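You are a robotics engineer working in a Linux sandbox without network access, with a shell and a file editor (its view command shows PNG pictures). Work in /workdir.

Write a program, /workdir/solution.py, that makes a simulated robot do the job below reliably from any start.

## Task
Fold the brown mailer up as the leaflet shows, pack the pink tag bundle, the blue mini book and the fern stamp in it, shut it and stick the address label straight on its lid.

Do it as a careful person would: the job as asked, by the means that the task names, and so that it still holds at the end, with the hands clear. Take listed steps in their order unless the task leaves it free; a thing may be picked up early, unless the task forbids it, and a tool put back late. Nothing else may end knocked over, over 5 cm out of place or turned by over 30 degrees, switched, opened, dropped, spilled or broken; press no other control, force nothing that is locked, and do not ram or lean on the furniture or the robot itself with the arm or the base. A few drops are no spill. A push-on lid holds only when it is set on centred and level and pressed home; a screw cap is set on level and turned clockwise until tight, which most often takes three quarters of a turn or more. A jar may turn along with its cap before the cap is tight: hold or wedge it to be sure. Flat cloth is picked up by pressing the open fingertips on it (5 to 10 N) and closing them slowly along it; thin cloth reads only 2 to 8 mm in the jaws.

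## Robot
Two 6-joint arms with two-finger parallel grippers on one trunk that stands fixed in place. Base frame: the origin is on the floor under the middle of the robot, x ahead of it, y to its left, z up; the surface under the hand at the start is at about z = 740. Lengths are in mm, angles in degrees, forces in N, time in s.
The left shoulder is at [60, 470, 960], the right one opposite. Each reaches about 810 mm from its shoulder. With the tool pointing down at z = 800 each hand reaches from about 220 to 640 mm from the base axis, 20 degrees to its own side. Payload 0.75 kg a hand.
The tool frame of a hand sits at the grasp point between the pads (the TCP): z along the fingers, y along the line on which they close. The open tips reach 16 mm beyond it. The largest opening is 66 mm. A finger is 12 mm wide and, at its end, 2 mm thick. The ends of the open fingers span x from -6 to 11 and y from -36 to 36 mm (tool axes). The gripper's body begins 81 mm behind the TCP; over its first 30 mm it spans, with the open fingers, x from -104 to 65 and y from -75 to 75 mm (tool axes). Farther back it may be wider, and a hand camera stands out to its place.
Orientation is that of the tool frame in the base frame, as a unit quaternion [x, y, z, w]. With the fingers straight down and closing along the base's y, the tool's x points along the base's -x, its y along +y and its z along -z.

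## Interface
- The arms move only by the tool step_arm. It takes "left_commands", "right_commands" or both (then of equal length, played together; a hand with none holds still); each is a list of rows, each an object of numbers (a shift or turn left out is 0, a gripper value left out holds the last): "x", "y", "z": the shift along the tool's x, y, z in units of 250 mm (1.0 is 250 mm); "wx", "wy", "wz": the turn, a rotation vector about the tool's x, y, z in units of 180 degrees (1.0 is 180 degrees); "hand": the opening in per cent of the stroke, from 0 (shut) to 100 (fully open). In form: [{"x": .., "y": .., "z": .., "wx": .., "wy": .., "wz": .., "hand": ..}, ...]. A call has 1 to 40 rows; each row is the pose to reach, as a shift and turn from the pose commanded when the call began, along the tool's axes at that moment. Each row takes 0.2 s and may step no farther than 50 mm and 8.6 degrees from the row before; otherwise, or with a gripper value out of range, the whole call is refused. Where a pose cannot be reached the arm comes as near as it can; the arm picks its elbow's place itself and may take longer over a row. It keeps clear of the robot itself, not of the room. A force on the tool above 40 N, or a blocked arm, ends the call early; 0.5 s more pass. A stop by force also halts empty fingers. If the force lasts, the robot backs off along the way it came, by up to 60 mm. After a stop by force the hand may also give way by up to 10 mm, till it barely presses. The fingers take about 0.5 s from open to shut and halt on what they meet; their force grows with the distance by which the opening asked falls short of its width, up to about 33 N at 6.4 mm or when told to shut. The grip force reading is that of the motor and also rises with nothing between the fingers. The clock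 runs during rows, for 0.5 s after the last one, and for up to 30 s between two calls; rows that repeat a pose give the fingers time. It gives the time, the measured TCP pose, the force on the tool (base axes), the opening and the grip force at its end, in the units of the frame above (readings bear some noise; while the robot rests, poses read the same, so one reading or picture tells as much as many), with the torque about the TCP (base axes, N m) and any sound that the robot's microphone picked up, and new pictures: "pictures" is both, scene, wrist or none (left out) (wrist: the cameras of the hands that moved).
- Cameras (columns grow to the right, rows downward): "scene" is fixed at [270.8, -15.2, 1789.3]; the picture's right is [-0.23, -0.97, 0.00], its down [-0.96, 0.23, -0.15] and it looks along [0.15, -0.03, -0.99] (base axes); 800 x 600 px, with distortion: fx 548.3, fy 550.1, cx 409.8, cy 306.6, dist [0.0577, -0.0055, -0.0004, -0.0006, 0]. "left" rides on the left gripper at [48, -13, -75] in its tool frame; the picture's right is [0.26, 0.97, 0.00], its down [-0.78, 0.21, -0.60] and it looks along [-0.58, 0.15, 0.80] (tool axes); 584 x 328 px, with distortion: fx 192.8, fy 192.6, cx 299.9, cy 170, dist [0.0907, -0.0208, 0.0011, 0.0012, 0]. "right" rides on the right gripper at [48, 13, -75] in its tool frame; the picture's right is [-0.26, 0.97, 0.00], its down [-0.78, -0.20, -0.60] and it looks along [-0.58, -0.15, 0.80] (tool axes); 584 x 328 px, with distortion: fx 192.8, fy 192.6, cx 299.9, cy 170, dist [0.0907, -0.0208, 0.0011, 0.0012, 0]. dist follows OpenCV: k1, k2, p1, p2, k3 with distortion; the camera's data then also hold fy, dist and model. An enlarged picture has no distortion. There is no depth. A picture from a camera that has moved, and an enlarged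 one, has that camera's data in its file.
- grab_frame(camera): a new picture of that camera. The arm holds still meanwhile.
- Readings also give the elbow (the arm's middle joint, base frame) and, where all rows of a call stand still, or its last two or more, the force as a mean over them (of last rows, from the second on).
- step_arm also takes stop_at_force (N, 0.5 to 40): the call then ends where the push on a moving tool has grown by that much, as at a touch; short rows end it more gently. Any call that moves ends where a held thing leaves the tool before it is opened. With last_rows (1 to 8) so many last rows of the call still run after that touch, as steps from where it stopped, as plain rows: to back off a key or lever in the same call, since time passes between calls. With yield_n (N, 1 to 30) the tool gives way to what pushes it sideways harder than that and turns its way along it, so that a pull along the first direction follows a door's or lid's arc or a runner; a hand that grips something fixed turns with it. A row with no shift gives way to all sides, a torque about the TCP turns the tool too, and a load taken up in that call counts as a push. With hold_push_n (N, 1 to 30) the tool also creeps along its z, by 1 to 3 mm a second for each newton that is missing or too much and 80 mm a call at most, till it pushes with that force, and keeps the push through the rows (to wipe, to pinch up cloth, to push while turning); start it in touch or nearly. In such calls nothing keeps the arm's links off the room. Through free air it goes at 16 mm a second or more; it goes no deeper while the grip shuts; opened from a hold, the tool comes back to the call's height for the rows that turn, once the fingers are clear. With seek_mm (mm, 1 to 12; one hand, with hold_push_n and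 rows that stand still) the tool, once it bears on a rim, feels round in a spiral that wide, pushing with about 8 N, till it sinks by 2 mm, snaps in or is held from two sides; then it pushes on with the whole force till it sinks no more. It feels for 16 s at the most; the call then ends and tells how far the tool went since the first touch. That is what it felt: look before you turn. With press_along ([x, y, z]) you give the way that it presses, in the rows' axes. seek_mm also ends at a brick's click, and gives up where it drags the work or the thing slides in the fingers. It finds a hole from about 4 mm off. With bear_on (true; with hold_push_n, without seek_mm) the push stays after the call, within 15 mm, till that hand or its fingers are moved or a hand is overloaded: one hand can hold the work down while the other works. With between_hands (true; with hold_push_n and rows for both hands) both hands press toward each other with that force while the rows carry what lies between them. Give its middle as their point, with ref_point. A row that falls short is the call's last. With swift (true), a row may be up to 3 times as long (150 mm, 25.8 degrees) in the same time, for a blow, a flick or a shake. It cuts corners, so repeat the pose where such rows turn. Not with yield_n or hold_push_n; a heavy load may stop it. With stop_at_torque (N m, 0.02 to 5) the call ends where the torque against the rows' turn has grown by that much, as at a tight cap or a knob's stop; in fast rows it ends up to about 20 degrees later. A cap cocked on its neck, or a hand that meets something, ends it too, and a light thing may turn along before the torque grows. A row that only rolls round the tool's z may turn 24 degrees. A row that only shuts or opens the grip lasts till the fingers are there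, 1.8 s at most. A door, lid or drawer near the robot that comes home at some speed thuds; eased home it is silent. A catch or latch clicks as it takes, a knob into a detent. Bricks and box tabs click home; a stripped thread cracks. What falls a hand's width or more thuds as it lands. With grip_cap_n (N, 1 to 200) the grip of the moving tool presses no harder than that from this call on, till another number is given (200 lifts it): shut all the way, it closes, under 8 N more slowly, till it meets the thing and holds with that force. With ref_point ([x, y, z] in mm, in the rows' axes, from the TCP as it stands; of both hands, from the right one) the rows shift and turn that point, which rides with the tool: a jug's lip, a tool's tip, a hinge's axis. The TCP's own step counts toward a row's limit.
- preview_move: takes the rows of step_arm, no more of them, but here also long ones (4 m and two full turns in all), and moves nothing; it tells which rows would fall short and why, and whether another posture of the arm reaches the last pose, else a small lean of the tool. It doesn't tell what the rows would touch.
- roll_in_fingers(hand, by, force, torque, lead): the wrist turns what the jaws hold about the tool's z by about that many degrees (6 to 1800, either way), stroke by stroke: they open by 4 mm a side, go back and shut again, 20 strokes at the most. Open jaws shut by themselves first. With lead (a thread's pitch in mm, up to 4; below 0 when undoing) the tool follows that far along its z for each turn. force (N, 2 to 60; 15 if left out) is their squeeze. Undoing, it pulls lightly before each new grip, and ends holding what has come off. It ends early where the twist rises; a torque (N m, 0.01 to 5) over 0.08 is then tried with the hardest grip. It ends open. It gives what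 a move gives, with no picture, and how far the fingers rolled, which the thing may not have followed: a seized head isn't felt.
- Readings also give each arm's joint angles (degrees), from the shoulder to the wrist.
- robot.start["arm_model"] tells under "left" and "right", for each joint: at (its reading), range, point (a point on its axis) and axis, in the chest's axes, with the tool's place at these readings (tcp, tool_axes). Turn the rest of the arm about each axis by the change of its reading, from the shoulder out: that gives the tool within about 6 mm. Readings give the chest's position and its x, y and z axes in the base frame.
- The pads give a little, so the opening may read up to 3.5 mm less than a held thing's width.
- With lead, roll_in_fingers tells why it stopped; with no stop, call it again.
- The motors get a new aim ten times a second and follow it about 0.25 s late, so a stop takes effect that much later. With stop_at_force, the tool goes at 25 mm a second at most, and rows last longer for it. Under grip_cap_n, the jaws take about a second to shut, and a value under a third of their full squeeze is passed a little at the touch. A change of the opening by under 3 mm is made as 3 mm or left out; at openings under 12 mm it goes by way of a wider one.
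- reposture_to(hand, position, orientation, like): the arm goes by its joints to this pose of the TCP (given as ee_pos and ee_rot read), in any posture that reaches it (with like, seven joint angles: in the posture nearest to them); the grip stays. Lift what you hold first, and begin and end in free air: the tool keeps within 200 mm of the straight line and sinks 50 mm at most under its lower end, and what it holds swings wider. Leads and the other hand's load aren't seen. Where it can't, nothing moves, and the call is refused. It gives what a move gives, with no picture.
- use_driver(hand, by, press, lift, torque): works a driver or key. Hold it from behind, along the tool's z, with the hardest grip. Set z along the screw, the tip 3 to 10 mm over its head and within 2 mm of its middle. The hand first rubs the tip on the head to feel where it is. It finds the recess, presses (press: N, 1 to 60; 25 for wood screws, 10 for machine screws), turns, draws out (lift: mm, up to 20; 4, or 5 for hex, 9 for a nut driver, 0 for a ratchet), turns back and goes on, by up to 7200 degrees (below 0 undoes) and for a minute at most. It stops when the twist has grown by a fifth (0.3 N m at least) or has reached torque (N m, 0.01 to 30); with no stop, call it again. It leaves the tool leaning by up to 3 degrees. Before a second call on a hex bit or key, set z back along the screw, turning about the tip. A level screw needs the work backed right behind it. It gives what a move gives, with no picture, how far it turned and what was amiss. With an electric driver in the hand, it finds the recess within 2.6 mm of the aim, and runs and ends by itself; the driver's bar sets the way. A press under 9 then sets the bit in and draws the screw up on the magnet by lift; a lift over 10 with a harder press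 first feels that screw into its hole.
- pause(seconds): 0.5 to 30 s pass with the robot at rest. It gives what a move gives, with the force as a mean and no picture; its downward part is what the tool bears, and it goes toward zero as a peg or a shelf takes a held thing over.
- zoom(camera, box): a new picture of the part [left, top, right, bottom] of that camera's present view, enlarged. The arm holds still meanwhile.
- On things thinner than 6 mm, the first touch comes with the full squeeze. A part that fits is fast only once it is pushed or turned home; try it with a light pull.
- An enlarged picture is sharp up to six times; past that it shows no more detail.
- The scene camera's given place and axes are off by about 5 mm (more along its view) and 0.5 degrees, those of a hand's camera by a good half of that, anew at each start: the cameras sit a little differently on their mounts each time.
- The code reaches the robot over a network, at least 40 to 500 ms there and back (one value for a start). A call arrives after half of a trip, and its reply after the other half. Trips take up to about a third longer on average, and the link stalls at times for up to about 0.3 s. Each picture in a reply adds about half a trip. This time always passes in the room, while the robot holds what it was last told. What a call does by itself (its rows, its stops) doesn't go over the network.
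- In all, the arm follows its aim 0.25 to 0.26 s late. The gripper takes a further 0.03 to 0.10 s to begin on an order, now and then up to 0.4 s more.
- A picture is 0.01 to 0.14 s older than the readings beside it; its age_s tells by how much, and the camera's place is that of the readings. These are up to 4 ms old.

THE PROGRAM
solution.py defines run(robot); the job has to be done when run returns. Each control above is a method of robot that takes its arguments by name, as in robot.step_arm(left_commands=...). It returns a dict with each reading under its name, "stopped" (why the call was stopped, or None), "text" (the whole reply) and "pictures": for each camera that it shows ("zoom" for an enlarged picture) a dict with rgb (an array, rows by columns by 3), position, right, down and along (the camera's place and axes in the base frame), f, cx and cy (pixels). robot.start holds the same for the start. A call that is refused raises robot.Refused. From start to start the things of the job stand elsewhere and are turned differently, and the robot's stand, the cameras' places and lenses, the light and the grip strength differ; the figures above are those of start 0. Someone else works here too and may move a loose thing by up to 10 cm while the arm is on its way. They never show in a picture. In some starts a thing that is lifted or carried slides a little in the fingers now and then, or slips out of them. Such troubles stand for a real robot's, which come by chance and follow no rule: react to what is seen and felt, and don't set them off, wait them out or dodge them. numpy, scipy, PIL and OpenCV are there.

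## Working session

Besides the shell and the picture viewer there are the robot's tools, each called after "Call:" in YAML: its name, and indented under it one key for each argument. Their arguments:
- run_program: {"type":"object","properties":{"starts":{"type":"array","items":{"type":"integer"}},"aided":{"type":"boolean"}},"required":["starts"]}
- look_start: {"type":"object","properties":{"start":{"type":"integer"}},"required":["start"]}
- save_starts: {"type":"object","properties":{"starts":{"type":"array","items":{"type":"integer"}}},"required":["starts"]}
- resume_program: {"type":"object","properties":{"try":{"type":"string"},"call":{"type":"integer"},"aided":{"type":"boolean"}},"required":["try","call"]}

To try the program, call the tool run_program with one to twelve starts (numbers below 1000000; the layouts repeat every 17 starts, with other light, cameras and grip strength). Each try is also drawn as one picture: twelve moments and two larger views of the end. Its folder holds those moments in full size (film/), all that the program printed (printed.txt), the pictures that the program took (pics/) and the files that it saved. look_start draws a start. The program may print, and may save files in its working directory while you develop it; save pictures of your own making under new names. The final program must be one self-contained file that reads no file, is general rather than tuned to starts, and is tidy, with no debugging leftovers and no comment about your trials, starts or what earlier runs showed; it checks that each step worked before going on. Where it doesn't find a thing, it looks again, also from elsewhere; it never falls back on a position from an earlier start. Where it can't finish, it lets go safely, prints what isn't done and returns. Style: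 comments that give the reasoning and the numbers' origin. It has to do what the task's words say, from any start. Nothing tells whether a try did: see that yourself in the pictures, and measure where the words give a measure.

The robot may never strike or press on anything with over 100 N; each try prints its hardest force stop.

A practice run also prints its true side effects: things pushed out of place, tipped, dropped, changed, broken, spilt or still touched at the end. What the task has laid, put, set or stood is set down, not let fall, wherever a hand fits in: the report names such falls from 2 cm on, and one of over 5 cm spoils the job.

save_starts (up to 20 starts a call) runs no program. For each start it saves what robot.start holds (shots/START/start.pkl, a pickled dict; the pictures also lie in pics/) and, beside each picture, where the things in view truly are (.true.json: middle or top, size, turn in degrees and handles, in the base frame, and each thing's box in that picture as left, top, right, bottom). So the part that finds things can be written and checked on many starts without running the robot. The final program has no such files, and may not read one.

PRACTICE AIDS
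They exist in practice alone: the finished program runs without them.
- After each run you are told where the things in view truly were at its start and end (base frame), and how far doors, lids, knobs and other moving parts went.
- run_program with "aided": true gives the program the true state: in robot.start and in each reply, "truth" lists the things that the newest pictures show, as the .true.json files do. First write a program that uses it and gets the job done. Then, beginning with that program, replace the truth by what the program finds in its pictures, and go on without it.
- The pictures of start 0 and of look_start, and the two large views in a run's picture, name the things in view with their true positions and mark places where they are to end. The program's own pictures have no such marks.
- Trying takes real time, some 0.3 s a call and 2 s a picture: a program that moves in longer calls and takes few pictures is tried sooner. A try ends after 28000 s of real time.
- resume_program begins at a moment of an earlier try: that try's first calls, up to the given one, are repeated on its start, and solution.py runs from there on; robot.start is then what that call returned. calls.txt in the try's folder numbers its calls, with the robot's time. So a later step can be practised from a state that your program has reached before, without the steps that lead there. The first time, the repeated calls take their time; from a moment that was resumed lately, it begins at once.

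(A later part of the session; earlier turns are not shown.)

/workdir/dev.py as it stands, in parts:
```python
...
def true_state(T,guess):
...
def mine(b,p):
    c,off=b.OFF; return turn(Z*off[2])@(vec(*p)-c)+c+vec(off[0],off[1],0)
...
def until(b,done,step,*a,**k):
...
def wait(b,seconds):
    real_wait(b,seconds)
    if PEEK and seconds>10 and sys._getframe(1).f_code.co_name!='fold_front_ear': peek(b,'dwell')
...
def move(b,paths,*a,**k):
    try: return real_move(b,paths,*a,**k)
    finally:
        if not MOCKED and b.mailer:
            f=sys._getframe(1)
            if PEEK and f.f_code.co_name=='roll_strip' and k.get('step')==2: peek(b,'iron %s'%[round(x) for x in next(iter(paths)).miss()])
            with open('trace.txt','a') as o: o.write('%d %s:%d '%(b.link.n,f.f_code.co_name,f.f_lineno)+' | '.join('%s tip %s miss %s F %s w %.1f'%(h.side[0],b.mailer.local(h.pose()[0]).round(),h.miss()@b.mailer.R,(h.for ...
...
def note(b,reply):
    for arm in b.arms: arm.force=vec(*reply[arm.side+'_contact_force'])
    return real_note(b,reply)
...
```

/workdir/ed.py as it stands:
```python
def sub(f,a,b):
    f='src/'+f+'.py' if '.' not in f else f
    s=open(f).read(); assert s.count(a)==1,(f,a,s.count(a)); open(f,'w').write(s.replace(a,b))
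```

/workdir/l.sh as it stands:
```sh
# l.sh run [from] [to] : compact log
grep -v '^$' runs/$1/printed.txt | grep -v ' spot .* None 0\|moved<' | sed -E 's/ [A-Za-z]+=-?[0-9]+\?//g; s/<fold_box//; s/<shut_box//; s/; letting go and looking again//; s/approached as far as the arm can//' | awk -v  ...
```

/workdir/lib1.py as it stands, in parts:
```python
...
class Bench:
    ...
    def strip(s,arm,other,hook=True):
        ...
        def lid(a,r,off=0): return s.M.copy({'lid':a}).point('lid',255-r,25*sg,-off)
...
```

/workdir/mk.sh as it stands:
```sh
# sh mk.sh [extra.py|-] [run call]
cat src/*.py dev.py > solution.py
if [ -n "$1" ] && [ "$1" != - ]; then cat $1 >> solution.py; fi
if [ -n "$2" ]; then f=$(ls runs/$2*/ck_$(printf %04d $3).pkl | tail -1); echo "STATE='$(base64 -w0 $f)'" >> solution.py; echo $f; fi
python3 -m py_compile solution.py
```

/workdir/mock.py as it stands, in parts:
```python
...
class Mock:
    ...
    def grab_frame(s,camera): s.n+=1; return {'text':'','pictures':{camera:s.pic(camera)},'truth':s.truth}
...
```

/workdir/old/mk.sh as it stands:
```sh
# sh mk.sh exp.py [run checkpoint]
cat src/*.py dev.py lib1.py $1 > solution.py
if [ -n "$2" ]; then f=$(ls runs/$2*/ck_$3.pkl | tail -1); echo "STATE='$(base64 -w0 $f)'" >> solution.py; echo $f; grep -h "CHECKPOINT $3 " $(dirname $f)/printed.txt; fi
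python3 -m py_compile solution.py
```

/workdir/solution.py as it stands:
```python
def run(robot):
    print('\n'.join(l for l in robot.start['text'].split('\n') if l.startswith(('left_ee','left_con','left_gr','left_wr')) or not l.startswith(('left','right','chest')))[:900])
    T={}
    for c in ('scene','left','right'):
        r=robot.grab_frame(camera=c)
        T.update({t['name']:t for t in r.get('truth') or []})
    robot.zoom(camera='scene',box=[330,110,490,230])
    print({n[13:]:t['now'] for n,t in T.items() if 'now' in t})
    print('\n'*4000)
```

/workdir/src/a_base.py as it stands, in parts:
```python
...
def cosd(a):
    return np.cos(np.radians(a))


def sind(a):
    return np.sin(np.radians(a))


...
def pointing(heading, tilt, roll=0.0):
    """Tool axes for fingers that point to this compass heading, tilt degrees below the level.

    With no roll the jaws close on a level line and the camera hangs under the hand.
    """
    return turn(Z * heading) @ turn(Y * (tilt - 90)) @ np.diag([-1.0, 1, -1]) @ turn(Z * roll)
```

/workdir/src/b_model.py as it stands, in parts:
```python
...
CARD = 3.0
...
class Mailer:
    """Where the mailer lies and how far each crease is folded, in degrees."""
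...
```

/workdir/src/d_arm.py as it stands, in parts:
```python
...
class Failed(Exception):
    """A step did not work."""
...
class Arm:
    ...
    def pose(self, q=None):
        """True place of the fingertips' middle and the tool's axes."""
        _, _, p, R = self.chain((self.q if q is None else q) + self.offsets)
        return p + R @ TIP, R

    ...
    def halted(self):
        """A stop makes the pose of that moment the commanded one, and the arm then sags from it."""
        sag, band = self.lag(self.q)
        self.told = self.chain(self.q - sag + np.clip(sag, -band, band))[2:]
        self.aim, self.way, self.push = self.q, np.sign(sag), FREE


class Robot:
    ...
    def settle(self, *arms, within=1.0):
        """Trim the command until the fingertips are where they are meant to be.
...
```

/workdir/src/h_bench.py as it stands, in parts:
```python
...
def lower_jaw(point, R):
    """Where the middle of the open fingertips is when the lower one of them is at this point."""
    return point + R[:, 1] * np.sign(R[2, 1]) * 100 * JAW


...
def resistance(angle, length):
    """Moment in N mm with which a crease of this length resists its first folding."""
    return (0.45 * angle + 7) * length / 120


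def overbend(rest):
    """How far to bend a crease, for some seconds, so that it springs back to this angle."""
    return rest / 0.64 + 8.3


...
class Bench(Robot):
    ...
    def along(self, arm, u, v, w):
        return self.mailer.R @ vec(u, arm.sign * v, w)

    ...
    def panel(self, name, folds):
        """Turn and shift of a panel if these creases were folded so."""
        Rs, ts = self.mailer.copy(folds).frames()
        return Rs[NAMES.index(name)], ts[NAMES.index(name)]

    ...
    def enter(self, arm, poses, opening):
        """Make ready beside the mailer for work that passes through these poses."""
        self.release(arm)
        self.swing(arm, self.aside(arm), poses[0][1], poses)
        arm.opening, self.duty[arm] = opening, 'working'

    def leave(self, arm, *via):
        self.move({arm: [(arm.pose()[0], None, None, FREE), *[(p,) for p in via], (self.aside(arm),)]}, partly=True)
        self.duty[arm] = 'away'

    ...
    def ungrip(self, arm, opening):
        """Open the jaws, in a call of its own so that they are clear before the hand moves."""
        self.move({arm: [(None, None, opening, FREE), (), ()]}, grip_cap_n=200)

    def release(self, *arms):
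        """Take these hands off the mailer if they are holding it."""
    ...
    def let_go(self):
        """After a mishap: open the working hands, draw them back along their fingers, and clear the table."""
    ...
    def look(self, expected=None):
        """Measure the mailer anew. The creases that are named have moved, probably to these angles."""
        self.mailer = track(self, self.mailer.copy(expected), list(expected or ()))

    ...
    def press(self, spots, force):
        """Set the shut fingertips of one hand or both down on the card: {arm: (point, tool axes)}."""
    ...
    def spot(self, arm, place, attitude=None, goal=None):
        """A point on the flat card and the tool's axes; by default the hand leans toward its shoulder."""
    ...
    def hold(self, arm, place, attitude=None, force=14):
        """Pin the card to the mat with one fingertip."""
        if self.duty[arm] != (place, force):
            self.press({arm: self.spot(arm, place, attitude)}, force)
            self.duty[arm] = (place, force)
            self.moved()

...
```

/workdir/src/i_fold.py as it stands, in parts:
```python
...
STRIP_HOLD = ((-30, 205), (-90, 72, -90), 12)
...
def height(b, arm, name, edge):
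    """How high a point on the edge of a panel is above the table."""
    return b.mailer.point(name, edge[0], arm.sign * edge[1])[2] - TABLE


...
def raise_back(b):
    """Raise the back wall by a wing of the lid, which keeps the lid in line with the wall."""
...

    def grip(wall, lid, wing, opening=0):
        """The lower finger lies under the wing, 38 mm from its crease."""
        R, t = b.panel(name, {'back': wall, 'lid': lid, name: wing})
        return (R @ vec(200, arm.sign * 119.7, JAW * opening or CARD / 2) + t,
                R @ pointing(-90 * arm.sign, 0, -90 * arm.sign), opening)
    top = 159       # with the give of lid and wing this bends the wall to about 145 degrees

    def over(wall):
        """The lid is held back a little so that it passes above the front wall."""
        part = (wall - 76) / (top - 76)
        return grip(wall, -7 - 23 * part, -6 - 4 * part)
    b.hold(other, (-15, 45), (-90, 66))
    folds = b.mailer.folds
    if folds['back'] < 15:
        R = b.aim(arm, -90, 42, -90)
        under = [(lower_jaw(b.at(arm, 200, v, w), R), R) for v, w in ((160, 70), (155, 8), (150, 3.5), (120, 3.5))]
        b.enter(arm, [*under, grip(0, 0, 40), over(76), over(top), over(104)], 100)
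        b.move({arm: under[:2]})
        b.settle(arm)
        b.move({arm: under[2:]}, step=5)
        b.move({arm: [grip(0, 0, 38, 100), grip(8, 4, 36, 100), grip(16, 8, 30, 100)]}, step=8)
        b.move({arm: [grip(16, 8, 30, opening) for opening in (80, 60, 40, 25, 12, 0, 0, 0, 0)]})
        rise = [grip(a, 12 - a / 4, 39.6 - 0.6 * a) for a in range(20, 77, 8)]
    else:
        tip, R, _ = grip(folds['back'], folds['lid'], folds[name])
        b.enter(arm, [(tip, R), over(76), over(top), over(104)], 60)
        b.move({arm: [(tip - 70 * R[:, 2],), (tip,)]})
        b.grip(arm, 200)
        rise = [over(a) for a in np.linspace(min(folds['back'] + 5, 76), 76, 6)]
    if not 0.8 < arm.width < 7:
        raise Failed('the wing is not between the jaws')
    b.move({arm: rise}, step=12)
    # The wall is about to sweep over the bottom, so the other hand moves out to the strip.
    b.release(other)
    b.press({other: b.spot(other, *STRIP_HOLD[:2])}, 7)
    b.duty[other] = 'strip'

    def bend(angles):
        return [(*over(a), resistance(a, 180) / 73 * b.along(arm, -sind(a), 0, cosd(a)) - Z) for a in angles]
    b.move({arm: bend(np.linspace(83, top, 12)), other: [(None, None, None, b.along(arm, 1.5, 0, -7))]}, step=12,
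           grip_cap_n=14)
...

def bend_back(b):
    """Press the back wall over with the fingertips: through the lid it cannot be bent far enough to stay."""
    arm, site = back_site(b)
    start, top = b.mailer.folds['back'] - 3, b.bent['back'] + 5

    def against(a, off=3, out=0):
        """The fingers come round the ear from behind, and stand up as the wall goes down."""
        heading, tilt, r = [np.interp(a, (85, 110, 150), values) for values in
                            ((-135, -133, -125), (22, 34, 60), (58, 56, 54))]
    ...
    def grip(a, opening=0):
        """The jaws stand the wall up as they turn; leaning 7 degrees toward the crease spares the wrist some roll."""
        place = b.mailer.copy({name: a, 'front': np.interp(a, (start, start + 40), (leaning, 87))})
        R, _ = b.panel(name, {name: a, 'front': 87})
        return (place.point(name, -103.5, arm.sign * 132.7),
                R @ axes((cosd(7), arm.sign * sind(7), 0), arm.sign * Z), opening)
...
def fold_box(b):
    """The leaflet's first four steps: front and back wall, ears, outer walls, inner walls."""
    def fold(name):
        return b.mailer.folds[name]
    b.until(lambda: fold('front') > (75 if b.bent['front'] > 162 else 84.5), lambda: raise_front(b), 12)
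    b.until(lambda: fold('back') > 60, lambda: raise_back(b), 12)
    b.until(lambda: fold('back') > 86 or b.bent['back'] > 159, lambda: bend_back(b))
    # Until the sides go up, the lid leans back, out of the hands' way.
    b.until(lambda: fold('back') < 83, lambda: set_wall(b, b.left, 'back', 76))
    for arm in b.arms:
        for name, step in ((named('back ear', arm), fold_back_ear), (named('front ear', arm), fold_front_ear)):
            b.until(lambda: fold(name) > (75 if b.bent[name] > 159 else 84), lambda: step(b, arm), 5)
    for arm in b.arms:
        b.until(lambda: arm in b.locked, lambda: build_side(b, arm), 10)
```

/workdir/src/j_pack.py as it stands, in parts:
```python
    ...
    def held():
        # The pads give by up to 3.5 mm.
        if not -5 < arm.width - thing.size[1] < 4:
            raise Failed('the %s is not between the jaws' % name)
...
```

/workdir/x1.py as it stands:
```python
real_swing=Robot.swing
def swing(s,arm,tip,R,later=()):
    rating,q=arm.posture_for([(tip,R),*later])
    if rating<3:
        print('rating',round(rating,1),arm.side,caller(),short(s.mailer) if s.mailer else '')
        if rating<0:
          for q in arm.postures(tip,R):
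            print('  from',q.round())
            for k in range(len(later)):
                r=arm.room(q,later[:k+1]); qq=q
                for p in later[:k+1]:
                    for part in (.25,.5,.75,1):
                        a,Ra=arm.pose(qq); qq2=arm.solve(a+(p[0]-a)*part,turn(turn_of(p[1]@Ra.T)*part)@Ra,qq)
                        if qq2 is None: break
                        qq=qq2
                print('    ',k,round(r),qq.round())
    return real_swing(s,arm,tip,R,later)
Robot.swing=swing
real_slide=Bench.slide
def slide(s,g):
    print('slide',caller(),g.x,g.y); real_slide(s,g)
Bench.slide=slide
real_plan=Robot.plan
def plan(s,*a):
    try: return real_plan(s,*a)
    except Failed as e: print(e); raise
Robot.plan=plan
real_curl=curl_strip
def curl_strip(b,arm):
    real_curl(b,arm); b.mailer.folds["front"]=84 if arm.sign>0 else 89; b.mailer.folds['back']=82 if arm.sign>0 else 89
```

```bash
cd /workdir && cp -r src old/src_068 && cat > e.py <<'EOF'
from ed import sub
s=open('src/i_fold.py').read()
a=s.index("    def grip(wall, lid, wing, opening=0):"); z=s.index("def bend_back(b):")
s=s[:a]+'''    def grip(wall, lid, wing, opening=0):
        """The lower finger lies under the wing, 33 mm from its crease."""
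        R, t = b.panel(name, {'back': wall, 'lid': lid, name: wing})
        return (R @ vec(200, arm.sign * 114.7, JAW * opening or CARD / 2) + t,
                R @ pointing(-90 * arm.sign, 0, -90 * arm.sign), opening)

    def over(wall):
        """The lid is held back a little so that it passes above the front wall."""
        return grip(wall, *[np.interp(wall, (76, 159), values) for values in ((-7, -30), (-6, -10))])
    start, crooked = b.mailer.folds['back'], b.mailer.folds['lid']
    # With the give of lid and wing, 159 bends the wall to about 145 degrees. A wall that stands needs no more of it.
    top = 159 if start < 60 else 114
    # A wall that lies low would take the blank up with it, unless the bottom itself is held.
    b.hold(other, *(((-15, 45), (-90, 66)) if start < 60 else STRIP_HOLD))
    plane, t = b.panel('lid', {})
    R, below = plane @ pointing(-90 * arm.sign, 42, -90 * arm.sign), min(height(b, arm, 'lid', edge), 10)
    under = [(lower_jaw(plane @ vec(200, arm.sign * v, w - below) + t, R), R)
             for v, w in ((160, 70), (155, 8), (150, 3.5), (115, 3.5))]
    lift = [(max(a, start), max(a / 2, crooked), wing) for a, wing in ((0, 38), (8, 36), (16, 30))]
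    b.enter(arm, [*under, grip(*lift[0]), over(76), over(top), over(104)], 100)
    b.move({arm: under[:2]})
    b.settle(arm)
    b.move({arm: under[2:]}, step=5)
    b.move({arm: [grip(*folds, 100) for folds in lift]}, step=8)
    b.move({arm: [grip(*lift[-1], opening) for opening in (80, 60, 40, 25, 12, 0, 0, 0, 0)]})
    if not 0.8 < arm.width < 7:
        raise Failed('the wing is not between the jaws')
    b.move({arm: [grip(a, 12 - a / 4, 39.6 - 0.6 * a) for a in range(20, 77, 8) if a > min(start, 75)]}, step=12)
    # A wing that is held by its very edge twists the jaws apart, and the lid would fold in place of the wall.
    if not 0.8 < arm.width < (3 if crooked < 8 else 7):
        raise Failed('the wing is not firmly between the jaws')
    # The wall is about to sweep over the bottom, so the other hand moves out to the strip.
    b.release(other)
    b.press({other: b.spot(other, *STRIP_HOLD[:2])}, 7)
    b.duty[other] = 'strip'
    if crooked > 8:
        # A lid that has folded all the same is bent straight again.
        b.move({arm: [grip(76, crooked - overbend(crooked), -6)]}, step=12)
        b.wait(12)

    def bend(angles):
        return [(*over(a), resistance(a, 180) / 73 * b.along(arm, -sind(a), 0, cosd(a)) - Z) for a in angles]
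    b.move({arm: bend(np.linspace(83, top, 12)), other: [(None, None, None, b.along(arm, 1.5, 0, -7))]}, step=12,
           grip_cap_n=14)
    b.settle(arm)
    b.wait(12)
    b.move({arm: [(*over(a), FREE) for a in np.linspace(top - 10, 104, 5)]}, step=12)
    b.ungrip(arm, 100)
    tip, R, _ = over(104)
    b.leave(arm, tip - 50 * R[:, 2], tip - 50 * R[:, 2] + 90 * Z)
    b.release(other)
    b.look({'back': 86, 'lid': -6, name: 0})


'''+s[z:]
open('src/i_fold.py','w').write(s)
sub('i_fold',"b.until(lambda: fold('back') > 60, lambda: raise_back(b), 12)","b.until(lambda: fold('back') > 60 and fold('lid') < 10, lambda: raise_back(b), 12)")
EOF
PYTHONPATH=. python3 e.py; sed -n '/def point/,/^$/p' src/b_model.py; cat src/g_track.py
```

```text
    def point(self, name, u, v, w=CARD / 2):
        """Where a point of the flat blank now is."""
        Rs, ts = self.frames()
        i = NAMES.index(name)
        return Rs[i] @ vec(u, v, w) + ts[i]



# ---------------------------------------------------------------- following the mailer as it is folded
PIECES = np.arange(1, len(RIM_PANEL), 3)        # one rim point for each 12 mm of edge
OWNER = RIM_PANEL[PIECES]


def carried_by(name):
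    """Which pieces move when this crease is folded."""
    family = {name}
    for child, (parent, *_) in PANELS.items():
        family |= {child} if parent in family else set()
    return np.isin(OWNER, [NAMES.index(member) for member in family])


class Edges:
    """The pieces of a mailer's edges: their points on both faces, their direction, and a point just inside."""

    def __init__(self, mailer):
        self.frames = Rs, ts = mailer.frames()
        R, cut = Rs[OWNER], RIM_CUT[PIECES]
        middle = np.einsum('nij,nj->ni', R, RIM_POINT[PIECES]) + ts[OWNER]
        normal = np.einsum('nij,nj->ni', R, RIM_NORMAL[PIECES])
        fold = np.clip(list(mailer.folds.values()), -110, 110)[OWNER] * ~cut
        # The card is 2.7 mm thick, and a crease is a mitred corner that shows from about 25 degrees on.
        corner = 1.35 * (R[:, :, 2] - np.tan(np.radians(fold) / 2)[:, None] * normal)
        self.lines, self.shows = np.stack([middle + corner, middle - corner]), cut | (np.abs(fold) > 25)
        self.middle, self.along, self.inside = middle, np.cross(R[:, :, 2], normal), middle - 4 * normal


class Sight:
    """A picture made ready for comparing with the model."""

    def __init__(self, shot, view, near):
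        self.view, self.gain = view, view.f[0] / np.linalg.norm(near - view.eye)       # pixels for each mm
        self.step = max(0.5, 0.45 * self.gain)
        tint = balanced(cv2.GaussianBlur(shot.tint, (0, 0), 0.8 * self.step))
        # Card grows more saturated in the shade; the black hands take on some of its colour, but less.
        card = (tint[..., 1] > 0.04) & (tint[..., 1] + tint[..., 2] > 0.3 + 0.4 * np.maximum(0, 3.9 - tint[..., 0]))
        mat = (tint[..., 1] < -0.1) & (tint[..., 2] > 0.08)
        self.tint = np.dstack([tint[..., 0], 1.5 * tint[..., 1], card.astype(np.float32)])
        self.kind = card.astype(np.float32) - mat
        size = int(3 * self.gain) | 1
        self.bare = cv2.erode(mat.astype(np.float32), np.ones((size, size)))

    def match(self, edges, reach, wanted=True):
        """Search up to reach mm across each visible piece for an edge in the picture.

        Gives the pieces, their scores (from -1 on the bare mat to 1 on a sharp edge), their weights,
        the pixels found and the directions of search.
        """
        view = self.view
        pieces = np.flatnonzero(edges.shows & wanted & view.inside(view.pixel(edges.middle), 4))
        free = ~covered(edges.frames, view.eye, edges.lines[:, pieces].reshape(-1, 3)).reshape(2, -1)
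        pieces, free = pieces[free.any(0)], free[:, free.any(0)]
        if not len(pieces):
            return pieces, np.zeros(0), np.zeros(0), np.zeros((0, 2)), np.zeros((0, 2))
        middle, ahead, inside, *lines = view.pixel(np.stack(
            [edges.middle, edges.middle + edges.along, edges.inside, *edges.lines])[:, pieces])
        along = ahead - middle
        length = np.linalg.norm(along, axis=1) + 1e-9
        across = along[:, ::-1] * (1, -1) / length[:, None]
        count = int(reach * self.gain / self.step) + 1
        # Averaging over 9 mm along the edge evens out the corrugation.
        s, t = self.step * np.arange(-count - 8, count + 9), np.linspace(-3.6, 3.6, 5)
        grid = middle[:, None, None] + t[:, None, None] * along[:, None, None] + s[:, None] * across[:, None, None]
        profile = view.sample(grid.reshape(-1, len(s), 2), self.tint).reshape(-1, 5, len(s), 3).mean(1)
        contrast = np.linalg.norm(profile[:, 3:-1, :2] - profile[:, 1:-3, :2], axis=2)
        strength = np.log1p(contrast / 0.03) * np.minimum(1, 2 * (profile[:, 4:, 2] + profile[:, :-4, 2]))
        shifts = np.clip(np.sum((np.array(lines) - middle) * across, 2) / self.step, -6, 6)
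        columns = shifts[..., None] + np.arange(6, 2 * count + 7)
        rows = np.broadcast_to(np.arange(len(pieces))[:, None], columns.shape)
        each = view.sample(np.stack([columns, rows], -1).reshape(-1, 2 * count + 1, 2), strength).reshape(columns.shape)
        both = (each * free[..., None]).sum(0) / free.sum(0)[:, None]
        offset = np.arange(-count, count + 1)
        near = 1 - 0.35 * (offset / count) ** 2
        best = (both * near).argmax(1)
        peak = np.exp(3 * both) * (np.abs(offset - offset[best, None]) < 3)
        pixels = middle + across * (self.step * (peak @ offset) / peak.sum(1))[:, None]
        score = (np.minimum(both, 1.8) * near).max(1) / 0.9 - 1
        bare = view.sample(inside[None], self.bare)[0] > 0.5
        # What is neither card nor mat is a hand or a packed thing in the way, and tells nothing.
        told = bare | (view.sample(inside[None], self.kind)[0] != 0)
        weight = told * np.minimum(1, length / self.gain)
        return pieces, np.where(bare, -1, np.maximum(score, -0.5)), weight, pixels, across


def agreement(sights, mailer, reach, wanted=True):
    """For each piece, the sum of its weighted scores in all pictures, and the sum of the weights."""
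    edges, total = Edges(mailer), np.zeros((2, len(PIECES)))
    for sight in sights:
        pieces, score, weight, _, _ = sight.match(edges, reach, wanted)
        total[:, pieces] += score * weight, weight
    return total


def locate(sights, mailer, reach):
    """Shift and turn the mailer to where its silhouette best parts card from mat."""
    edges, centre = Edges(mailer), mailer.at(0, 0, 0)
    steps = np.arange(-reach, reach + 1, 5.0)
    shifts = np.stack([*np.meshgrid(steps, steps), np.zeros((len(steps),) * 2)], -1).reshape(-1, 1, 3)
    yaws = 2.0 * np.arange(-(reach // 6), reach // 6 + 1)
    score = -0.03 * (np.linalg.norm(shifts[:, 0], axis=1) + 2 * np.abs(yaws)[:, None])
    for sight in sights:
        eye = sight.view.eye
        aside = np.cross(edges.middle - eye, edges.along)
        aside *= 4 / np.linalg.norm(aside, axis=1)[:, None]
        left, right = (covered(edges.frames, eye, edges.middle + side * aside, np.inf) for side in (1, -1))
        aside *= np.where(left, 1, -1)[:, None]
        probes = np.stack([edges.middle + aside, edges.middle - aside])[:, left != right] - centre
        for i, yaw in enumerate(yaws):
            within, beyond = (sight.view.sample(sight.view.pixel(p @ turn(Z * yaw).T + centre + shifts), sight.kind)
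                              for p in probes)
            score[i] += np.sum(np.minimum(within, 0) + np.maximum(within, 0) * np.maximum(-beyond, 0), 1)
    i, j = np.unravel_index(score.argmax(), score.shape)
    return Mailer(*(centre + shifts[j, 0])[:2], mailer.yaw + yaws[i], mailer.folds)


def scan(sights, mailer, name, doubt):
    """Try all angles of one crease, in steps that move its farthest edge by 4 mm.

    A far angle has to be better than the present one by as many pieces as doubt says.
    """
    moving, now, edges = carried_by(name), mailer.folds[name], Edges(mailer)
    step = 4 / np.linalg.norm(Edges(mailer.copy({name: now + 1})).middle - edges.middle, axis=1).max()
    others = [sight.match(edges, 2, ~moving)[3:] for sight in sights]

    def score(angle):
        edges, total = Edges(mailer.copy({name: angle})), -doubt * min(1, abs(angle - now) / 20)
        if angle != now and edges.middle[moving, 2].min() < TABLE - 2:
            return -np.inf
        for sight, (taken, normals) in zip(sights, others):
            _, scores, weights, pixels, across = sight.match(edges, 2.5, moving)
            # A line in the picture that another panel accounts for is little evidence.
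            gap = (pixels[:, None] - taken) / sight.gain
            shared = ((np.abs(np.sum(gap * normals, 2)) < 2.5) & (np.linalg.norm(gap, axis=2) < 8)
                      & (np.abs(across @ normals.T) > 0.9)).any(1)
            total += np.where(shared, np.minimum(scores, 0.3), scores) @ weights
        return total
    angles = [now, *np.arange(now + step, 125, step), *np.arange(now - step, -45, -step)]
    return mailer.copy({name: max(angles, key=score)})


def adjust(sights, mailer, free, reaches):
    """Fit the place and the free creases to the edges near the model's; each camera may be off by half a mm."""
    def changed(x):
        folds = {name: mailer.folds[name] + change for name, change in zip(free, x[3:])}
        return Mailer(mailer.x + x[0], mailer.y + x[1], mailer.yaw + x[2], {**mailer.folds, **folds})
    x = np.zeros(3 + len(free) + 2 * len(sights))
    sigma = np.r_[5, 5, 3, [3.0] * len(free), np.repeat([0.1 * sight.gain for sight in sights], 2)]
    for reach in reaches:
        edges, found = Edges(changed(x)), []
        for sight in sights:
            pieces, score, weight, pixels, across = sight.match(edges, reach)
            good = (score > 0) & (weight > 0.3)
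            found.append((sight, pieces[good], pixels[good], across[good]))

        def residuals(x):
            middle, offs = Edges(changed(x)).middle, x[3 + len(free):].reshape(-1, 2)
            return np.concatenate([np.sum((sight.view.pixel(middle[pieces]) + off - pixels) * across, 1) / sight.gain
                                   for (sight, pieces, pixels, across), off in zip(found, offs)])
        x, _ = refine(residuals, x, sigma, reach / 3, 2)
    return changed(x)


def follow(sights, mailer, free, loose, reach):
    """The mailer as the pictures show it, and the share of its edges that they confirm."""
    mailer = adjust(sights, locate(sights, mailer, reach), free, (4,))
    for _ in range(3):
        before = mailer
        for name in free:
            score, weight = agreement(sights, mailer, 2, OWNER == NAMES.index(name)).sum(1)
            # With fewer than three pictures a hand is at the mailer, and may be what hides a missing panel.
            missing = score < 0.6 * weight - 0.5 and len(sights) == 3
            # The top of a side wall is too narrow to show its own angle.
            if (name in loose or missing) and not name.startswith('top'):
                mailer = scan(sights, mailer, name, 2 if name in loose else 6)
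        mailer = adjust(sights, mailer, free, (4, 2.5, 1.5))
        if all(abs(mailer.folds[name] - before.folds[name]) < 8 for name in free):
            break
    score, weight = agreement(sights, mailer, 1.5).sum(1)
    return mailer, score / (weight + 10)


def track(b, mailer, loose):
    """Find the mailer near where it is thought to be, else anywhere that someone may have pushed it."""
    # Once a side wall has clicked home, it and the ears within it cannot move.
    fixed = [named('', arm) for arm in b.locked]
    free = [name for name in NAMES[1:] if name.startswith('wing') or name[-2:] not in fixed]
    results = []
    for reach, margin in ((25, 15), (125, 110)):
        frame = np.vstack([mailer.outline() + margin * way for way in (X, Y, -X, -Y)])
        sights = [Sight(shot, shot.view(b.scene_error), mailer.at(0, 0, 50)) for shot in b.shots(frame)]
        results.append(follow(sights, mailer, free, loose, reach))
        # A right fit has 0.7 to 0.95 of its edges confirmed.
        if results[-1][1] > 0.62:
            break
    mailer, quality = max(results, key=lambda result: result[1])
    if quality < 0.4:
        raise Failed('the mailer is not in sight')
    return mailer
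```

```bash
cd /workdir && cat > e.py <<'EOF'
from ed import sub
sub('i_fold',"""    R, below = plane @ pointing(-90 * arm.sign, 42, -90 * arm.sign), min(height(b, arm, 'lid', edge), 10)
""","""    R = plane @ pointing(-90 * arm.sign, 42, -90 * arm.sign)
    below = min(height(b, arm, 'lid', edge) - CARD / 2, 10)
""")
sub('h_bench',"""            try:
                step()
            except Failed as failure:
                trouble = failure
""","""            try:
                step()
                self.mishaps = 0
            except Failed as failure:
                trouble, self.mishaps = failure, self.mishaps + 1
                # Steps nest; after this many mishaps in a row, more tries would only push things about.
                if self.mishaps > 6:
                    raise
""")
sub('h_bench',"self.locked, self.packed, self.doubted, self.stuck = set(), [], [], False","self.locked, self.packed, self.doubted, self.stuck, self.mishaps = set(), [], [], False, 0")
EOF
PYTHONPATH=. python3 e.py; cat > x5.py <<'EOF'
# mock: first raise_back leaves a given state
real_rb=raise_back; GO=[(25,0),(45,15),(65,25),(82,20),(82,0)]
def raise_back(b):
    n=b.mailer.folds['wing L']+b.mailer.folds['wing R']+b.mailer.folds['back']; real_rb(b)
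    if n>5:
        b.mailer.folds['back'],b.mailer.folds['lid']=GO.pop(0); b.mailer.folds['wing L']=8
        if not GO: GO[:]=[(25,0),(45,15),(65,25),(82,20),(82,0)]; print('ok'); raise SystemExit
EOF
cat x1.py > x6.py; echo >> x6.py; cat x5.py >> x6.py; export OMP_NUM_THREADS=1; sh mk.sh x6.py; python3 mock.py 0 1 2 3 4 5 6 7 8 9 10 11 12 13 14 15 16 2>&1 | grep -v '^     \|^  from\|^slide\|^$' | cut -c1-150 | head -80
```

```text
rating -0.8 left swing<raise_back<raise_back F=86 B=82 lid=20 FeL=-15 wL=8 FeR=-15 @322,-30,1.0
the left hand cannot reach [344. 152. 871.]
  FAILED at 247 raise_back:2348>raise_back:1501>move:2279>move:511>plan:2338>plan:504
start 0 t 542 calls 247
ok
start 1 t 293 calls 153
rating -9.6 left swing<raise_back<raise_back F=86 B=82 lid=20 FeL=-15 wL=8 FeR=-15 @322,35,1.0
  FAILED at 246 raise_back:2348>raise_back:1500>enter:1198>swing:2330>swing:546
start 2 t 539 calls 246
ok
start 3 t 295 calls 153
rating -0.8 left swing<raise_back<raise_back F=86 B=82 lid=20 FeL=-15 wL=8 FeR=-15 @322,-30,1.0
the left hand cannot reach [344. 152. 871.]
  FAILED at 247 raise_back:2348>raise_back:1501>move:2279>move:511>plan:2338>plan:504
start 4 t 541 calls 247
ok
start 5 t 295 calls 153
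rating -9.6 left swing<raise_back<raise_back F=86 B=82 lid=20 FeL=-15 wL=8 FeR=-15 @322,35,1.0
  FAILED at 246 raise_back:2348>raise_back:1500>enter:1198>swing:2330>swing:546
start 6 t 539 calls 246
ok
start 7 t 295 calls 153
rating -7.5 left swing<raise_back<raise_back F=86 B=82 lid=20 FeL=-15 wL=8 FeR=-15 @322,19,1.0
  FAILED at 246 raise_back:2348>raise_back:1500>enter:1198>swing:2330>swing:546
start 8 t 540 calls 246
MOCK call 145 move<move<raise_back right limit [ -13.   18.  128. -108. -102.   32.]
ok
start 9 t 299 calls 153
rating -9.6 left swing<raise_back<raise_back F=86 B=82 lid=20 FeL=-15 wL=8 FeR=-15 @322,35,1.0
  FAILED at 246 raise_back:2348>raise_back:1500>enter:1198>swing:2330>swing:546
start 10 t 541 calls 246
ok
start 11 t 294 calls 153
rating -0.8 left swing<raise_back<raise_back F=86 B=82 lid=20 FeL=-15 wL=8 FeR=-15 @322,-30,1.0
the left hand cannot reach [344. 152. 871.]
  FAILED at 247 raise_back:2348>raise_back:1501>move:2279>move:511>plan:2338>plan:504
start 12 t 540 calls 247
ok
start 13 t 294 calls 153
rating -9.6 left swing<raise_back<raise_back F=86 B=82 lid=20 FeL=-15 wL=8 FeR=-15 @322,35,1.0
  FAILED at 246 raise_back:2348>raise_back:1500>enter:1198>swing:2330>swing:546
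start 14 t 540 calls 246
ok
start 15 t 295 calls 153
rating -2.1 left swing<raise_back<raise_back F=86 B=82 lid=20 FeL=-15 wL=8 FeR=-15 @322,-18,1.0
  FAILED at 246 raise_back:2348>raise_back:1500>enter:1198>swing:2330>swing:546
start 16 t 536 calls 246
```

```bash
cd /workdir && cat > e.py <<'EOF'
from ed import sub
sub('i_fold',"""    plane, t = b.panel('lid', {})
    R = plane @ pointing(-90 * arm.sign, 42, -90 * arm.sign)
    below = min(height(b, arm, 'lid', edge) - CARD / 2, 10)
""","""    # While the lid is near the table, the hand has to come at a slant, and bends the wing up to that slant.
    (plane, t), slant = b.panel('lid', {}), np.interp(start, (15, 55), (1, 0))
    R = plane @ pointing(-90 * arm.sign, 42 * slant, -90 * arm.sign)
    below = min(height(b, arm, 'lid', edge) - CARD / 2, 15)
""")
sub('i_fold',"max(a / 2, crooked), wing) for","max(a / 2, crooked), wing * slant) for")
EOF
PYTHONPATH=. python3 e.py; sed -i 's/GO=\[(25,0),(45,15),(65,25),(82,20),(82,0)\]$/GO=[(25,0),(45,15),(65,25),(82,20),(82,0)]/' x5.py; export OMP_NUM_THREADS=1; sh mk.sh x6.py; python3 mock.py 0 1 2 3 4 5 6 7 8 9 10 11 12 13 14 15 16 2>&1 | grep -v '^     \|^  from\|^slide\|^$' | cut -c1-150 | head -80; cat old/src_068/*.py dev.py x1.py > solution.py; python3 mock.py 9 | grep raise_back
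```

```text
ok
start 0 t 611 calls 271
ok
start 1 t 609 calls 271
ok
start 2 t 610 calls 271
ok
start 3 t 611 calls 271
ok
start 4 t 610 calls 271
ok
start 5 t 611 calls 271
ok
start 6 t 610 calls 271
ok
start 7 t 611 calls 271
ok
start 8 t 612 calls 271
MOCK call 145 move<move<raise_back right limit [ -13.   18.  128. -108. -102.   32.]
MOCK call 173 move<move<raise_back right limit [ -13.   18.  128. -108. -102.   32.]
MOCK call 197 move<move<raise_back right feeder -22
MOCK call 203 move<move<raise_back right limit [ -13.   18.  128. -108. -102.   32.]
MOCK call 218 move<move<raise_back right feeder -2
MOCK call 227 move<move<raise_back right feeder -22
rating 1.4 right swing<raise_back<raise_back F=86 B=82 lid=20 FeL=-15 wL=8 FeR=-15 @322,-82,1.0
MOCK call 247 swing<swing<raise_back right limit [ -24.   15.  134. -112. -103.   16.]
MOCK call 257 move<move<raise_back right feeder -22
MOCK call 263 move<move<raise_back right limit [ -13.   18.  128. -108. -102.   32.]
ok
start 9 t 621 calls 271
ok
start 10 t 612 calls 271
ok
start 11 t 610 calls 271
ok
start 12 t 609 calls 271
ok
start 13 t 610 calls 271
ok
start 14 t 611 calls 271
ok
start 15 t 611 calls 271
ok
start 16 t 607 calls 271
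slide slide<raise_back<fold_box 322 -82
MOCK call 145 move<move<raise_back right limit [ -13.   18.  128. -108. -102.   32.]
```

```bash
cd /workdir && cat > e.py <<'EOF'
from ed import sub
sub('i_fold',"grip(76, crooked - overbend(crooked), -6)","grip(95, crooked - overbend(crooked), -6)")
EOF
PYTHONPATH=. python3 e.py; export OMP_NUM_THREADS=1; sh mk.sh x6.py; python3 mock.py 9 2>&1 | grep -v '^     \|^  from\|^slide\|^$' | cut -c1-150 | head; ls runs/069_start100/ | grep ck_; cat > x7.py <<'EOF'
PEEK=True
STOP_AT=lambda b: b.mailer and b.bent['back']>151
FOREIGN=360
def survey(b):
    b.link.n=FOREIGN; b.mishaps=0; b.note(b.link.start)
    for a in b.arms: a.halted(); a.opening=0 if a.width<8 else a.width/.66
    b.duty={a:'away' for a in b.arms}
    if b.left.width<8:
        b.duty={b.left:'working',b.right:'strip'}; b.let_go()
    for c in('scene','left','right'): b.link.grab_frame(camera=c)
    T,_=true_state(b.link.truth,{})
    b.mailer=Mailer(*mine(b,(T.x,T.y,0))[:2],T.yaw,b.mailer.folds)
    b.look(b.mailer.folds)
EOF
sh mk.sh x7.py 069_start100 309
```

```text
MOCK call 145 move<move<raise_back right limit [ -13.   18.  128. -108. -102.   32.]
MOCK call 173 move<move<raise_back right limit [ -13.   18.  128. -108. -102.   32.]
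MOCK call 203 move<move<raise_back right limit [ -13.   18.  128. -108. -102.   32.]
MOCK call 218 move<move<raise_back right feeder -2
rating 1.4 right swing<raise_back<raise_back F=86 B=82 lid=20 FeL=-15 wL=8 FeR=-15 @322,-82,1.0
MOCK call 247 swing<swing<raise_back right limit [ -24.   15.  134. -112. -103.   16.]
MOCK call 263 move<move<raise_back right limit [ -13.   18.  128. -108. -102.   32.]
ok
start 9 t 620 calls 271
ck_0076.pkl
ck_0095.pkl
ck_0113.pkl
ck_0169.pkl
ck_0210.pkl
ck_0237.pkl
ck_0256.pkl
ck_0309.pkl
ck_0345.pkl
ck_0373.pkl
runs/069_start100/ck_0309.pkl
```

Call:
resume_program:
  try: "068_start100"
  call: 360
  aided: true

```text
start 100: the program ran to its end; ended at 835 s after 87 calls; force stops 0; side effects: none; picture: runs/072_start100/film.png
truly, at the start (base frame, mm): brown mailer middle [310.0, 61.0, 741.0], turned -79.0 degrees; pink tag bundle middle [501.0, 339.0, 748.0], turned -115.0 degrees; brown mailer inside top [314.0, 62.0, 743.0], turned -79.0 degrees; blue mini book middle [600.0, 365.0, 748.0], turned 80.0 degrees; fern stamp middle [373.0, 380.0, 748.0], turned -32.0 degrees; address label middle [467.0, -340.0, 815.0], turned -101.0 degrees; brown mailer left back ear middle [383.0, 195.0, 741.0], turned to 0.0 degrees (shut 90.0, open 0.0); brown mailer left inner wall middle [271.0, 267.0, 741.0], turned to 0.0 degrees (shut 90.0, open 0.0); brown mailer left wall top middle [278.0, 228.0, 741.0], turned to 0.0 degrees (shut 90.0, open 0.0); brown mailer left lid wing middle [481.0, 205.0, 741.0], turned to 0.0 degrees (shut 90.0, open 0.0); brown mailer left outer wall middle [286.0, 189.0, 741.0], turned to 0.0 degrees (shut 90.0, open 0.0); brown mailer right outer wall middle [334.0,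 -66.0, 741.0], turned to 0.0 degrees (shut 90.0, open 0.0); brown mailer right wall top middle [342.0, -105.0, 741.0], turned to 0.0 degrees (shut 90.0, open 0.0); brown mailer right back ear middle [427.0, -36.0, 741.0], turned to 0.0 degrees (shut 90.0, open 0.0); brown mailer right inner wall middle [349.0, -144.0, 741.0], turned to 0.0 degrees (shut 90.0, open 0.0); brown mailer right front ear middle [237.0, -72.0, 741.0], turned to -0.0 degrees (shut 90.0, open 0.0)
truly, at the end (base frame, mm): brown mailer middle [318.0, 34.0, 741.0], turned -93.0 degrees; pink tag bundle middle [501.0, 339.0, 748.0], turned -115.0 degrees; brown mailer inside top [322.0, 34.0, 743.0], turned -93.0 degrees; blue mini book middle [600.0, 365.0, 748.0], turned 80.0 degrees; fern stamp middle [373.0, 380.0, 748.0], turned -32.0 degrees; address label middle [467.0, -340.0, 815.0], turned -101.0 degrees; brown mailer left lid wing middle [388.0, 139.0, 875.0], turned to 2.0 degrees (shut 90.0, open 0.0); brown mailer right lid wing middle [376.0, -79.0, 875.0], turned to 0.1 degrees (shut 90.0, open 0.0); brown mailer left inner wall middle [330.0, 243.0, 742.0], turned to -0.0 degrees (shut 90.0, open 0.0); brown mailer right inner wall middle [306.0, -175.0, 742.0], turned to 0.1 degrees (shut 90.0, open 0.0); brown mailer left wall top middle [328.0, 203.0, 742.0], turned to 0.1 degrees (shut 90.0, open 0.0); brown mailer right wall top middle [308.0, -136.0, 742.0], turned to -0.1 degrees (shut 90.0, open 0.0); brown mailer left front ear middle [254.0, 155.0, 776.0], turned to -14.3 degrees (shut 90.0, open 0.0); label feeder middle [505.0, -347.0, 777.0], turned -101.0 degrees; brown mailer left back ear middle [395.0, 146.0, 776.0], turned to -17.1 degrees (shut 90.0, open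 0.0); brown mailer right back ear middle [381.0, -87.0, 776.0], turned to -17.1 degrees (shut 90.0, open 0.0)
truly, parts that move: brown mailer left back ear turns from 90 (shut) to 0 (open) degrees: 0 at the start, -34.5 to 0 on the way, -17.1 at the end; brown mailer left inner wall turns from 90 (shut) to 0 (open) degrees: 0 at the start, 0 to 0 on the way, -0 at the end; brown mailer left wall top turns from 90 (shut) to 0 (open) degrees: 0 at the start, 0 to 0.1 on the way, 0.1 at the end; brown mailer left lid wing turns from 90 (shut) to 0 (open) degrees: 0 at the start, -8.1 to 29.6 on the way, 2 at the end; brown mailer left outer wall turns from 90 (shut) to 0 (open) degrees: 0 at the start, 0 to 0.6 on the way, 0.1 at the end; brown mailer right outer wall turns from 90 (shut) to 0 (open) degrees: 0 at the start, -5.5 to 0.4 on the way, -0 at the end; brown mailer right wall top turns from 90 (shut) to 0 (open) degrees: 0 at the start, -0.1 to 2.1 on the way, -0.1 at the end; brown mailer right back ear turns from 90 (shut) to 0 (open) degrees: 0 at the start, -17.1 to 0 on the way, -17.1 at the end
```

```bash
cd /workdir && sh l.sh 072_start100; grep raise_back runs/072_start100/trace.txt | cut -c1-140; awk '{d=$2-p; p=$2; if ($1>=400 && $1<=450) printf "%s:%s(%.0f) ", $1, substr($4,1,4), d}' runs/068_start100/calls.txt
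```

```text
377 644s survey: F=102 FeL=-14 FeR=-14 @335,31,-3.4 tilt 16 | err -2.5 0.6 0.3 {'front ear R': 10, 'outer L': -4, 'front ear L': 9} q 0.46 0.44
  409 peek dwell F=84 B=141 lid=4 FeL=-14 BeL=-11 wL=-8 FeR=-14 BeR=-11 @323,35,-5.4 tilt 0
420 766s raise_back: F=85 B=82 FeL=-14 wL=2 @316,37,-3.4 | err -0.0 0.2 0.2  q 0.88
  437 peek dwell F=84 B=150 FeL=-14 BeL=-34 wL=2 FeR=-14 @315,38,-3.4 tilt 0
447 833s bend_back: F=86 B=89 FeL=-14 BeL=-17 wL=2 BeR=-17 @314,38,-2.4 | err 0.0 0.1 -0.2  q 0.9
388 raise_back:1502 l tip [199. 133.  31.] miss [-1.1 -0.4 -1.8] F [-8.  3.  3.] w 65.9
392 raise_back:1504 l tip [200.  93.  28.] miss [0.7 0.6 0.5] F [-9.  4.  3.] w 65.9
393 raise_back:1505 l tip [173.  96.  89.] miss [-0.7  1.2  0.4] F [ 6. -2. -4.] w 65.9
394 raise_back:1506 l tip [184. 109.  65.] miss [-1.  -1.1  2. ] F [-7. -1.  4.] w 2.0
395 raise_back:1509 l tip [107. 117. 128.] miss [ 1.5  2.2 -3.8] F [-3.  0.  1.] w 2.0
402 raise_back:1524 l tip [-50. 113.  87.] miss [-6.8 -0.7  4.9] F [-4.  5. 13.] w 4.5 | r tip [ -29. -204.    2.] miss [ 1.   1.1 -0. ] F [
410 raise_back:1528 l tip [ 53. 114. 134.] miss [ 4.3 -0.1 -4. ] F [-6. -2.  2.] w 2.3
400:zoom(0) 401:repo(4) 402:step(4) 403:step(1) 404:step(1) 405:step(2) 406:zoom(0) 407:zoom(0) 408:repo(5) 409:step(3) 410:step(2) 411:step(4) 412:step(5) 413:repo(2) 414:step(3) 415:step(1) 416:step(1) 417:step(2) 418:step(6) 419:step(2) 420:step(1) 421:step(1) 422:paus(13) 423:step(3) 424:step(2) 425:step(3) 426:step(4) 427:repo(5) 428:step(1) 429:repo(2) 430:step(1) 431:zoom(0) 432:zoom(0) 433:zoom(0) 434:zoom(4) 435:zoom(0) 436:zoom(0) 437:repo(13) 438:step(3) 439:step(1) 440:step(2) 441:zoom(0) 442:zoom(0) 443:repo(4) 444:step(4) 445:step(5) 446:step(1) 447:step(1) 448:paus(13) 449:step(8) 450:step(3) 
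```

```bash
cd /workdir && cat > e.py <<'EOF'
from ed import sub
sub('i_fold',"""    # A wing that is held by its very edge twists the jaws apart, and the lid would fold in place of the wall.
    if not 0.8 < arm.width < (3 if crooked < 8 else 7):
        raise Failed('the wing is not firmly between the jaws')
""","""    # A wing that is held by its very edge twists the jaws apart, and the lid would fold in place of the wall.
    # For the next go the other hand stays, since with its wall half raised the blank would rock back onto the lid.
    if not 0.8 < arm.width < (3 if crooked < 8 else 7):
        withdraw()
        return b.look({'back': max(start, 22), 'lid': crooked, name: 10})
""")
sub('i_fold',"""    b.ungrip(arm, 100)
    tip, R, _ = over(104)
    b.leave(arm, tip - 50 * R[:, 2], tip - 50 * R[:, 2] + 90 * Z)
""","""    withdraw()
""")
sub('i_fold',"""(-6, -10))])
""","""(-6, -10))])

    def withdraw():
        b.ungrip(arm, 100)
        tip, R = arm.pose(arm.aim)
        b.leave(arm, tip - 50 * R[:, 2], tip - 50 * R[:, 2] + 90 * Z)
""")
sub('x7.py',"""        b.duty={b.left:'working',b.right:'strip'}; b.let_go()
""","""        b.duty={b.left:'working',b.right:((-15,45),14)}; arm=b.left; b.ungrip(arm,100); tip,R=arm.pose()
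        b.leave(arm, tip - 50 * R[:, 2], tip - 50 * R[:, 2] + 90 * Z); b.mailer.folds.update({'back':22,'lid':0,'wing L':10})
    else: b.mailer.folds.update({'back':86,'lid':-6,'wing L':0})
""")
sub('x7.py',"b.look(b.mailer.folds)","b.look({n:b.mailer.folds[n] for n in('back','lid','wing L')})")
EOF
PYTHONPATH=. python3 e.py; sh mk.sh x7.py 069_start100 309
```

```text
runs/069_start100/ck_0309.pkl
```

Call:
resume_program:
  try: "068_start100"
  call: 360
  aided: true

```text
start 100: the program ran to its end; ended at 785 s after 70 calls; force stops 0; side effects: none; picture: runs/073_start100/film.png
truly, at the start (base frame, mm): brown mailer middle [310.0, 61.0, 741.0], turned -79.0 degrees; pink tag bundle middle [501.0, 339.0, 748.0], turned -115.0 degrees; brown mailer inside top [314.0, 62.0, 743.0], turned -79.0 degrees; blue mini book middle [600.0, 365.0, 748.0], turned 80.0 degrees; fern stamp middle [373.0, 380.0, 748.0], turned -32.0 degrees; address label middle [467.0, -340.0, 815.0], turned -101.0 degrees; brown mailer left back ear middle [383.0, 195.0, 741.0], turned to 0.0 degrees (shut 90.0, open 0.0); brown mailer left inner wall middle [271.0, 267.0, 741.0], turned to 0.0 degrees (shut 90.0, open 0.0); brown mailer left wall top middle [278.0, 228.0, 741.0], turned to 0.0 degrees (shut 90.0, open 0.0); brown mailer left lid wing middle [481.0, 205.0, 741.0], turned to 0.0 degrees (shut 90.0, open 0.0); brown mailer left outer wall middle [286.0, 189.0, 741.0], turned to 0.0 degrees (shut 90.0, open 0.0); brown mailer right outer wall middle [334.0, -66.0, 741.0], turned to 0.0 degrees (shut 90.0, open 0.0); brown mailer right wall top middle [342.0, -105.0, 741.0], turned to 0.0 degrees (shut 90.0, open 0.0); brown mailer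 right back ear middle [427.0, -36.0, 741.0], turned to 0.0 degrees (shut 90.0, open 0.0); brown mailer right inner wall middle [349.0, -144.0, 741.0], turned to 0.0 degrees (shut 90.0, open 0.0); brown mailer right front ear middle [237.0, -72.0, 741.0], turned to -0.0 degrees (shut 90.0, open 0.0)
truly, at the end (base frame, mm): brown mailer middle [325.0, 29.0, 741.0], turned -90.0 degrees; pink tag bundle middle [501.0, 339.0, 748.0], turned -115.0 degrees; brown mailer inside top [329.0, 29.0, 743.0], turned -90.0 degrees; blue mini book middle [600.0, 365.0, 748.0], turned 80.0 degrees; fern stamp middle [373.0, 380.0, 748.0], turned -32.0 degrees; address label middle [467.0, -340.0, 815.0], turned -101.0 degrees; brown mailer left lid wing middle [388.0, 138.0, 875.0], turned to -0.9 degrees (shut 90.0, open 0.0); brown mailer right lid wing middle [389.0, -80.0, 875.0], turned to 0.1 degrees (shut 90.0, open 0.0); brown mailer left inner wall middle [324.0, 238.0, 742.0], turned to -0.0 degrees (shut 90.0, open 0.0); brown mailer right inner wall middle [326.0, -180.0, 742.0], turned to 0.1 degrees (shut 90.0, open 0.0); brown mailer left wall top middle [324.0, 199.0, 742.0], turned to -0.0 degrees (shut 90.0, open 0.0); brown mailer right wall top middle [326.0, -141.0, 742.0], turned to -0.1 degrees (shut 90.0, open 0.0); label feeder middle [505.0, -347.0, 777.0], turned -101.0 degrees; brown mailer left back ear middle [395.0, 145.0, 777.0], turned to -19.0 degrees (shut 90.0, open 0.0); brown mailer left front ear middle [252.0, 145.0, 776.0], turned to -14.3 degrees (shut 90.0, open 0.0); brown mailer right front ear middle [253.0, -88.0, 776.0], turned to -14.3 degrees (shut 90.0, open 0.0)
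truly, parts that move: brown mailer left back ear turns from 90 (shut) to 0 (open) degrees: 0 at the start, -37.8 to 0 on the way, -19 at the end; brown mailer left inner wall turns from 90 (shut) to 0 (open) degrees: 0 at the start, 0 to 0 on the way, -0 at the end; brown mailer left wall top turns from 90 (shut) to 0 (open) degrees: 0 at the start, 0 to 0 on the way, -0 at the end; brown mailer left lid wing turns from 90 (shut) to 0 (open) degrees: 0 at the start, -10.8 to 29.8 on the way, -0.9 at the end; brown mailer left outer wall turns from 90 (shut) to 0 (open) degrees: 0 at the start, 0 to 0.7 on the way, 0 at the end; brown mailer right outer wall turns from 90 (shut) to 0 (open) degrees: 0 at the start, -3.9 to 0.5 on the way, -0 at the end; brown mailer right wall top turns from 90 (shut) to 0 (open) degrees: 0 at the start, -0.2 to 1.7 on the way, -0.1 at the end; brown mailer right back ear turns from 90 (shut) to 0 (open) degrees: 0 at the start, -19 to 0 on the way, -19 at the end
```

```bash
cd /workdir && sh l.sh 073_start100; grep raise_back runs/073_start100/trace.txt | cut -c1-100; sed -i 's/FOREIGN=360/FOREIGN=433/' x7.py; sh mk.sh x7.py 069_start100 309
```

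```text
369 635s survey: F=87 B=14 FeL=-14 FeR=-14 @336,33,-2.4 | err -0.5 0.2 -0.0 {'outer L': -4} q 0.78
  391 peek dwell F=87 B=140 lid=7 FeL=-14 BeL=-11 wL=-11 FeR=-14 BeR=-11 @327,32,-0.4 tilt 0
402 717s raise_back: F=87 B=80 FeL=-14 FeR=-14 @322,33,0.6 | err 0.1 0.0 0.2  q 0.87
  420 peek dwell F=84 B=150 FeL=-14 BeL=-38 FeR=-14 @321,33,0.6 tilt 0
430 783s bend_back: F=83 B=90 FeL=-14 BeL=-19 FeR=-14 @321,33,0.6 | err 0.1 -0.1 0.5  q 0.91
371 raise_back:1507 l tip [192. 133.  48.] miss [-1.6 -0.  -0.8] F [-7.  1.  3.] w 66.0
375 raise_back:1509 l tip [195.  95.  42.] miss [ 1.   1.9 -2. ] F [-7.  3.  3.] w 66.0
376 raise_back:1510 l tip [173.  95.  86.] miss [-0.3  0.8 -1.8] F [-1. -0.  3.] w 66.0
377 raise_back:1511 l tip [184. 108.  63.] miss [-1.3 -2.4 -0.4] F [-5.  0.  5.] w 2.0
378 raise_back:1514 l tip [106. 117. 128.] miss [ 0.3  2.2 -4.7] F [-4.  1.  1.] w 2.0
385 raise_back:1531 l tip [-52. 109.  88.] miss [-8.9 -5.3  6.1] F [-3.  1. 13.] w 4.8 | r tip [ -27
392 raise_back:1535 l tip [ 47. 113. 134.] miss [-2.1 -1.1 -3.5] F [-5.  0.  2.] w 2.3
runs/069_start100/ck_0309.pkl
```

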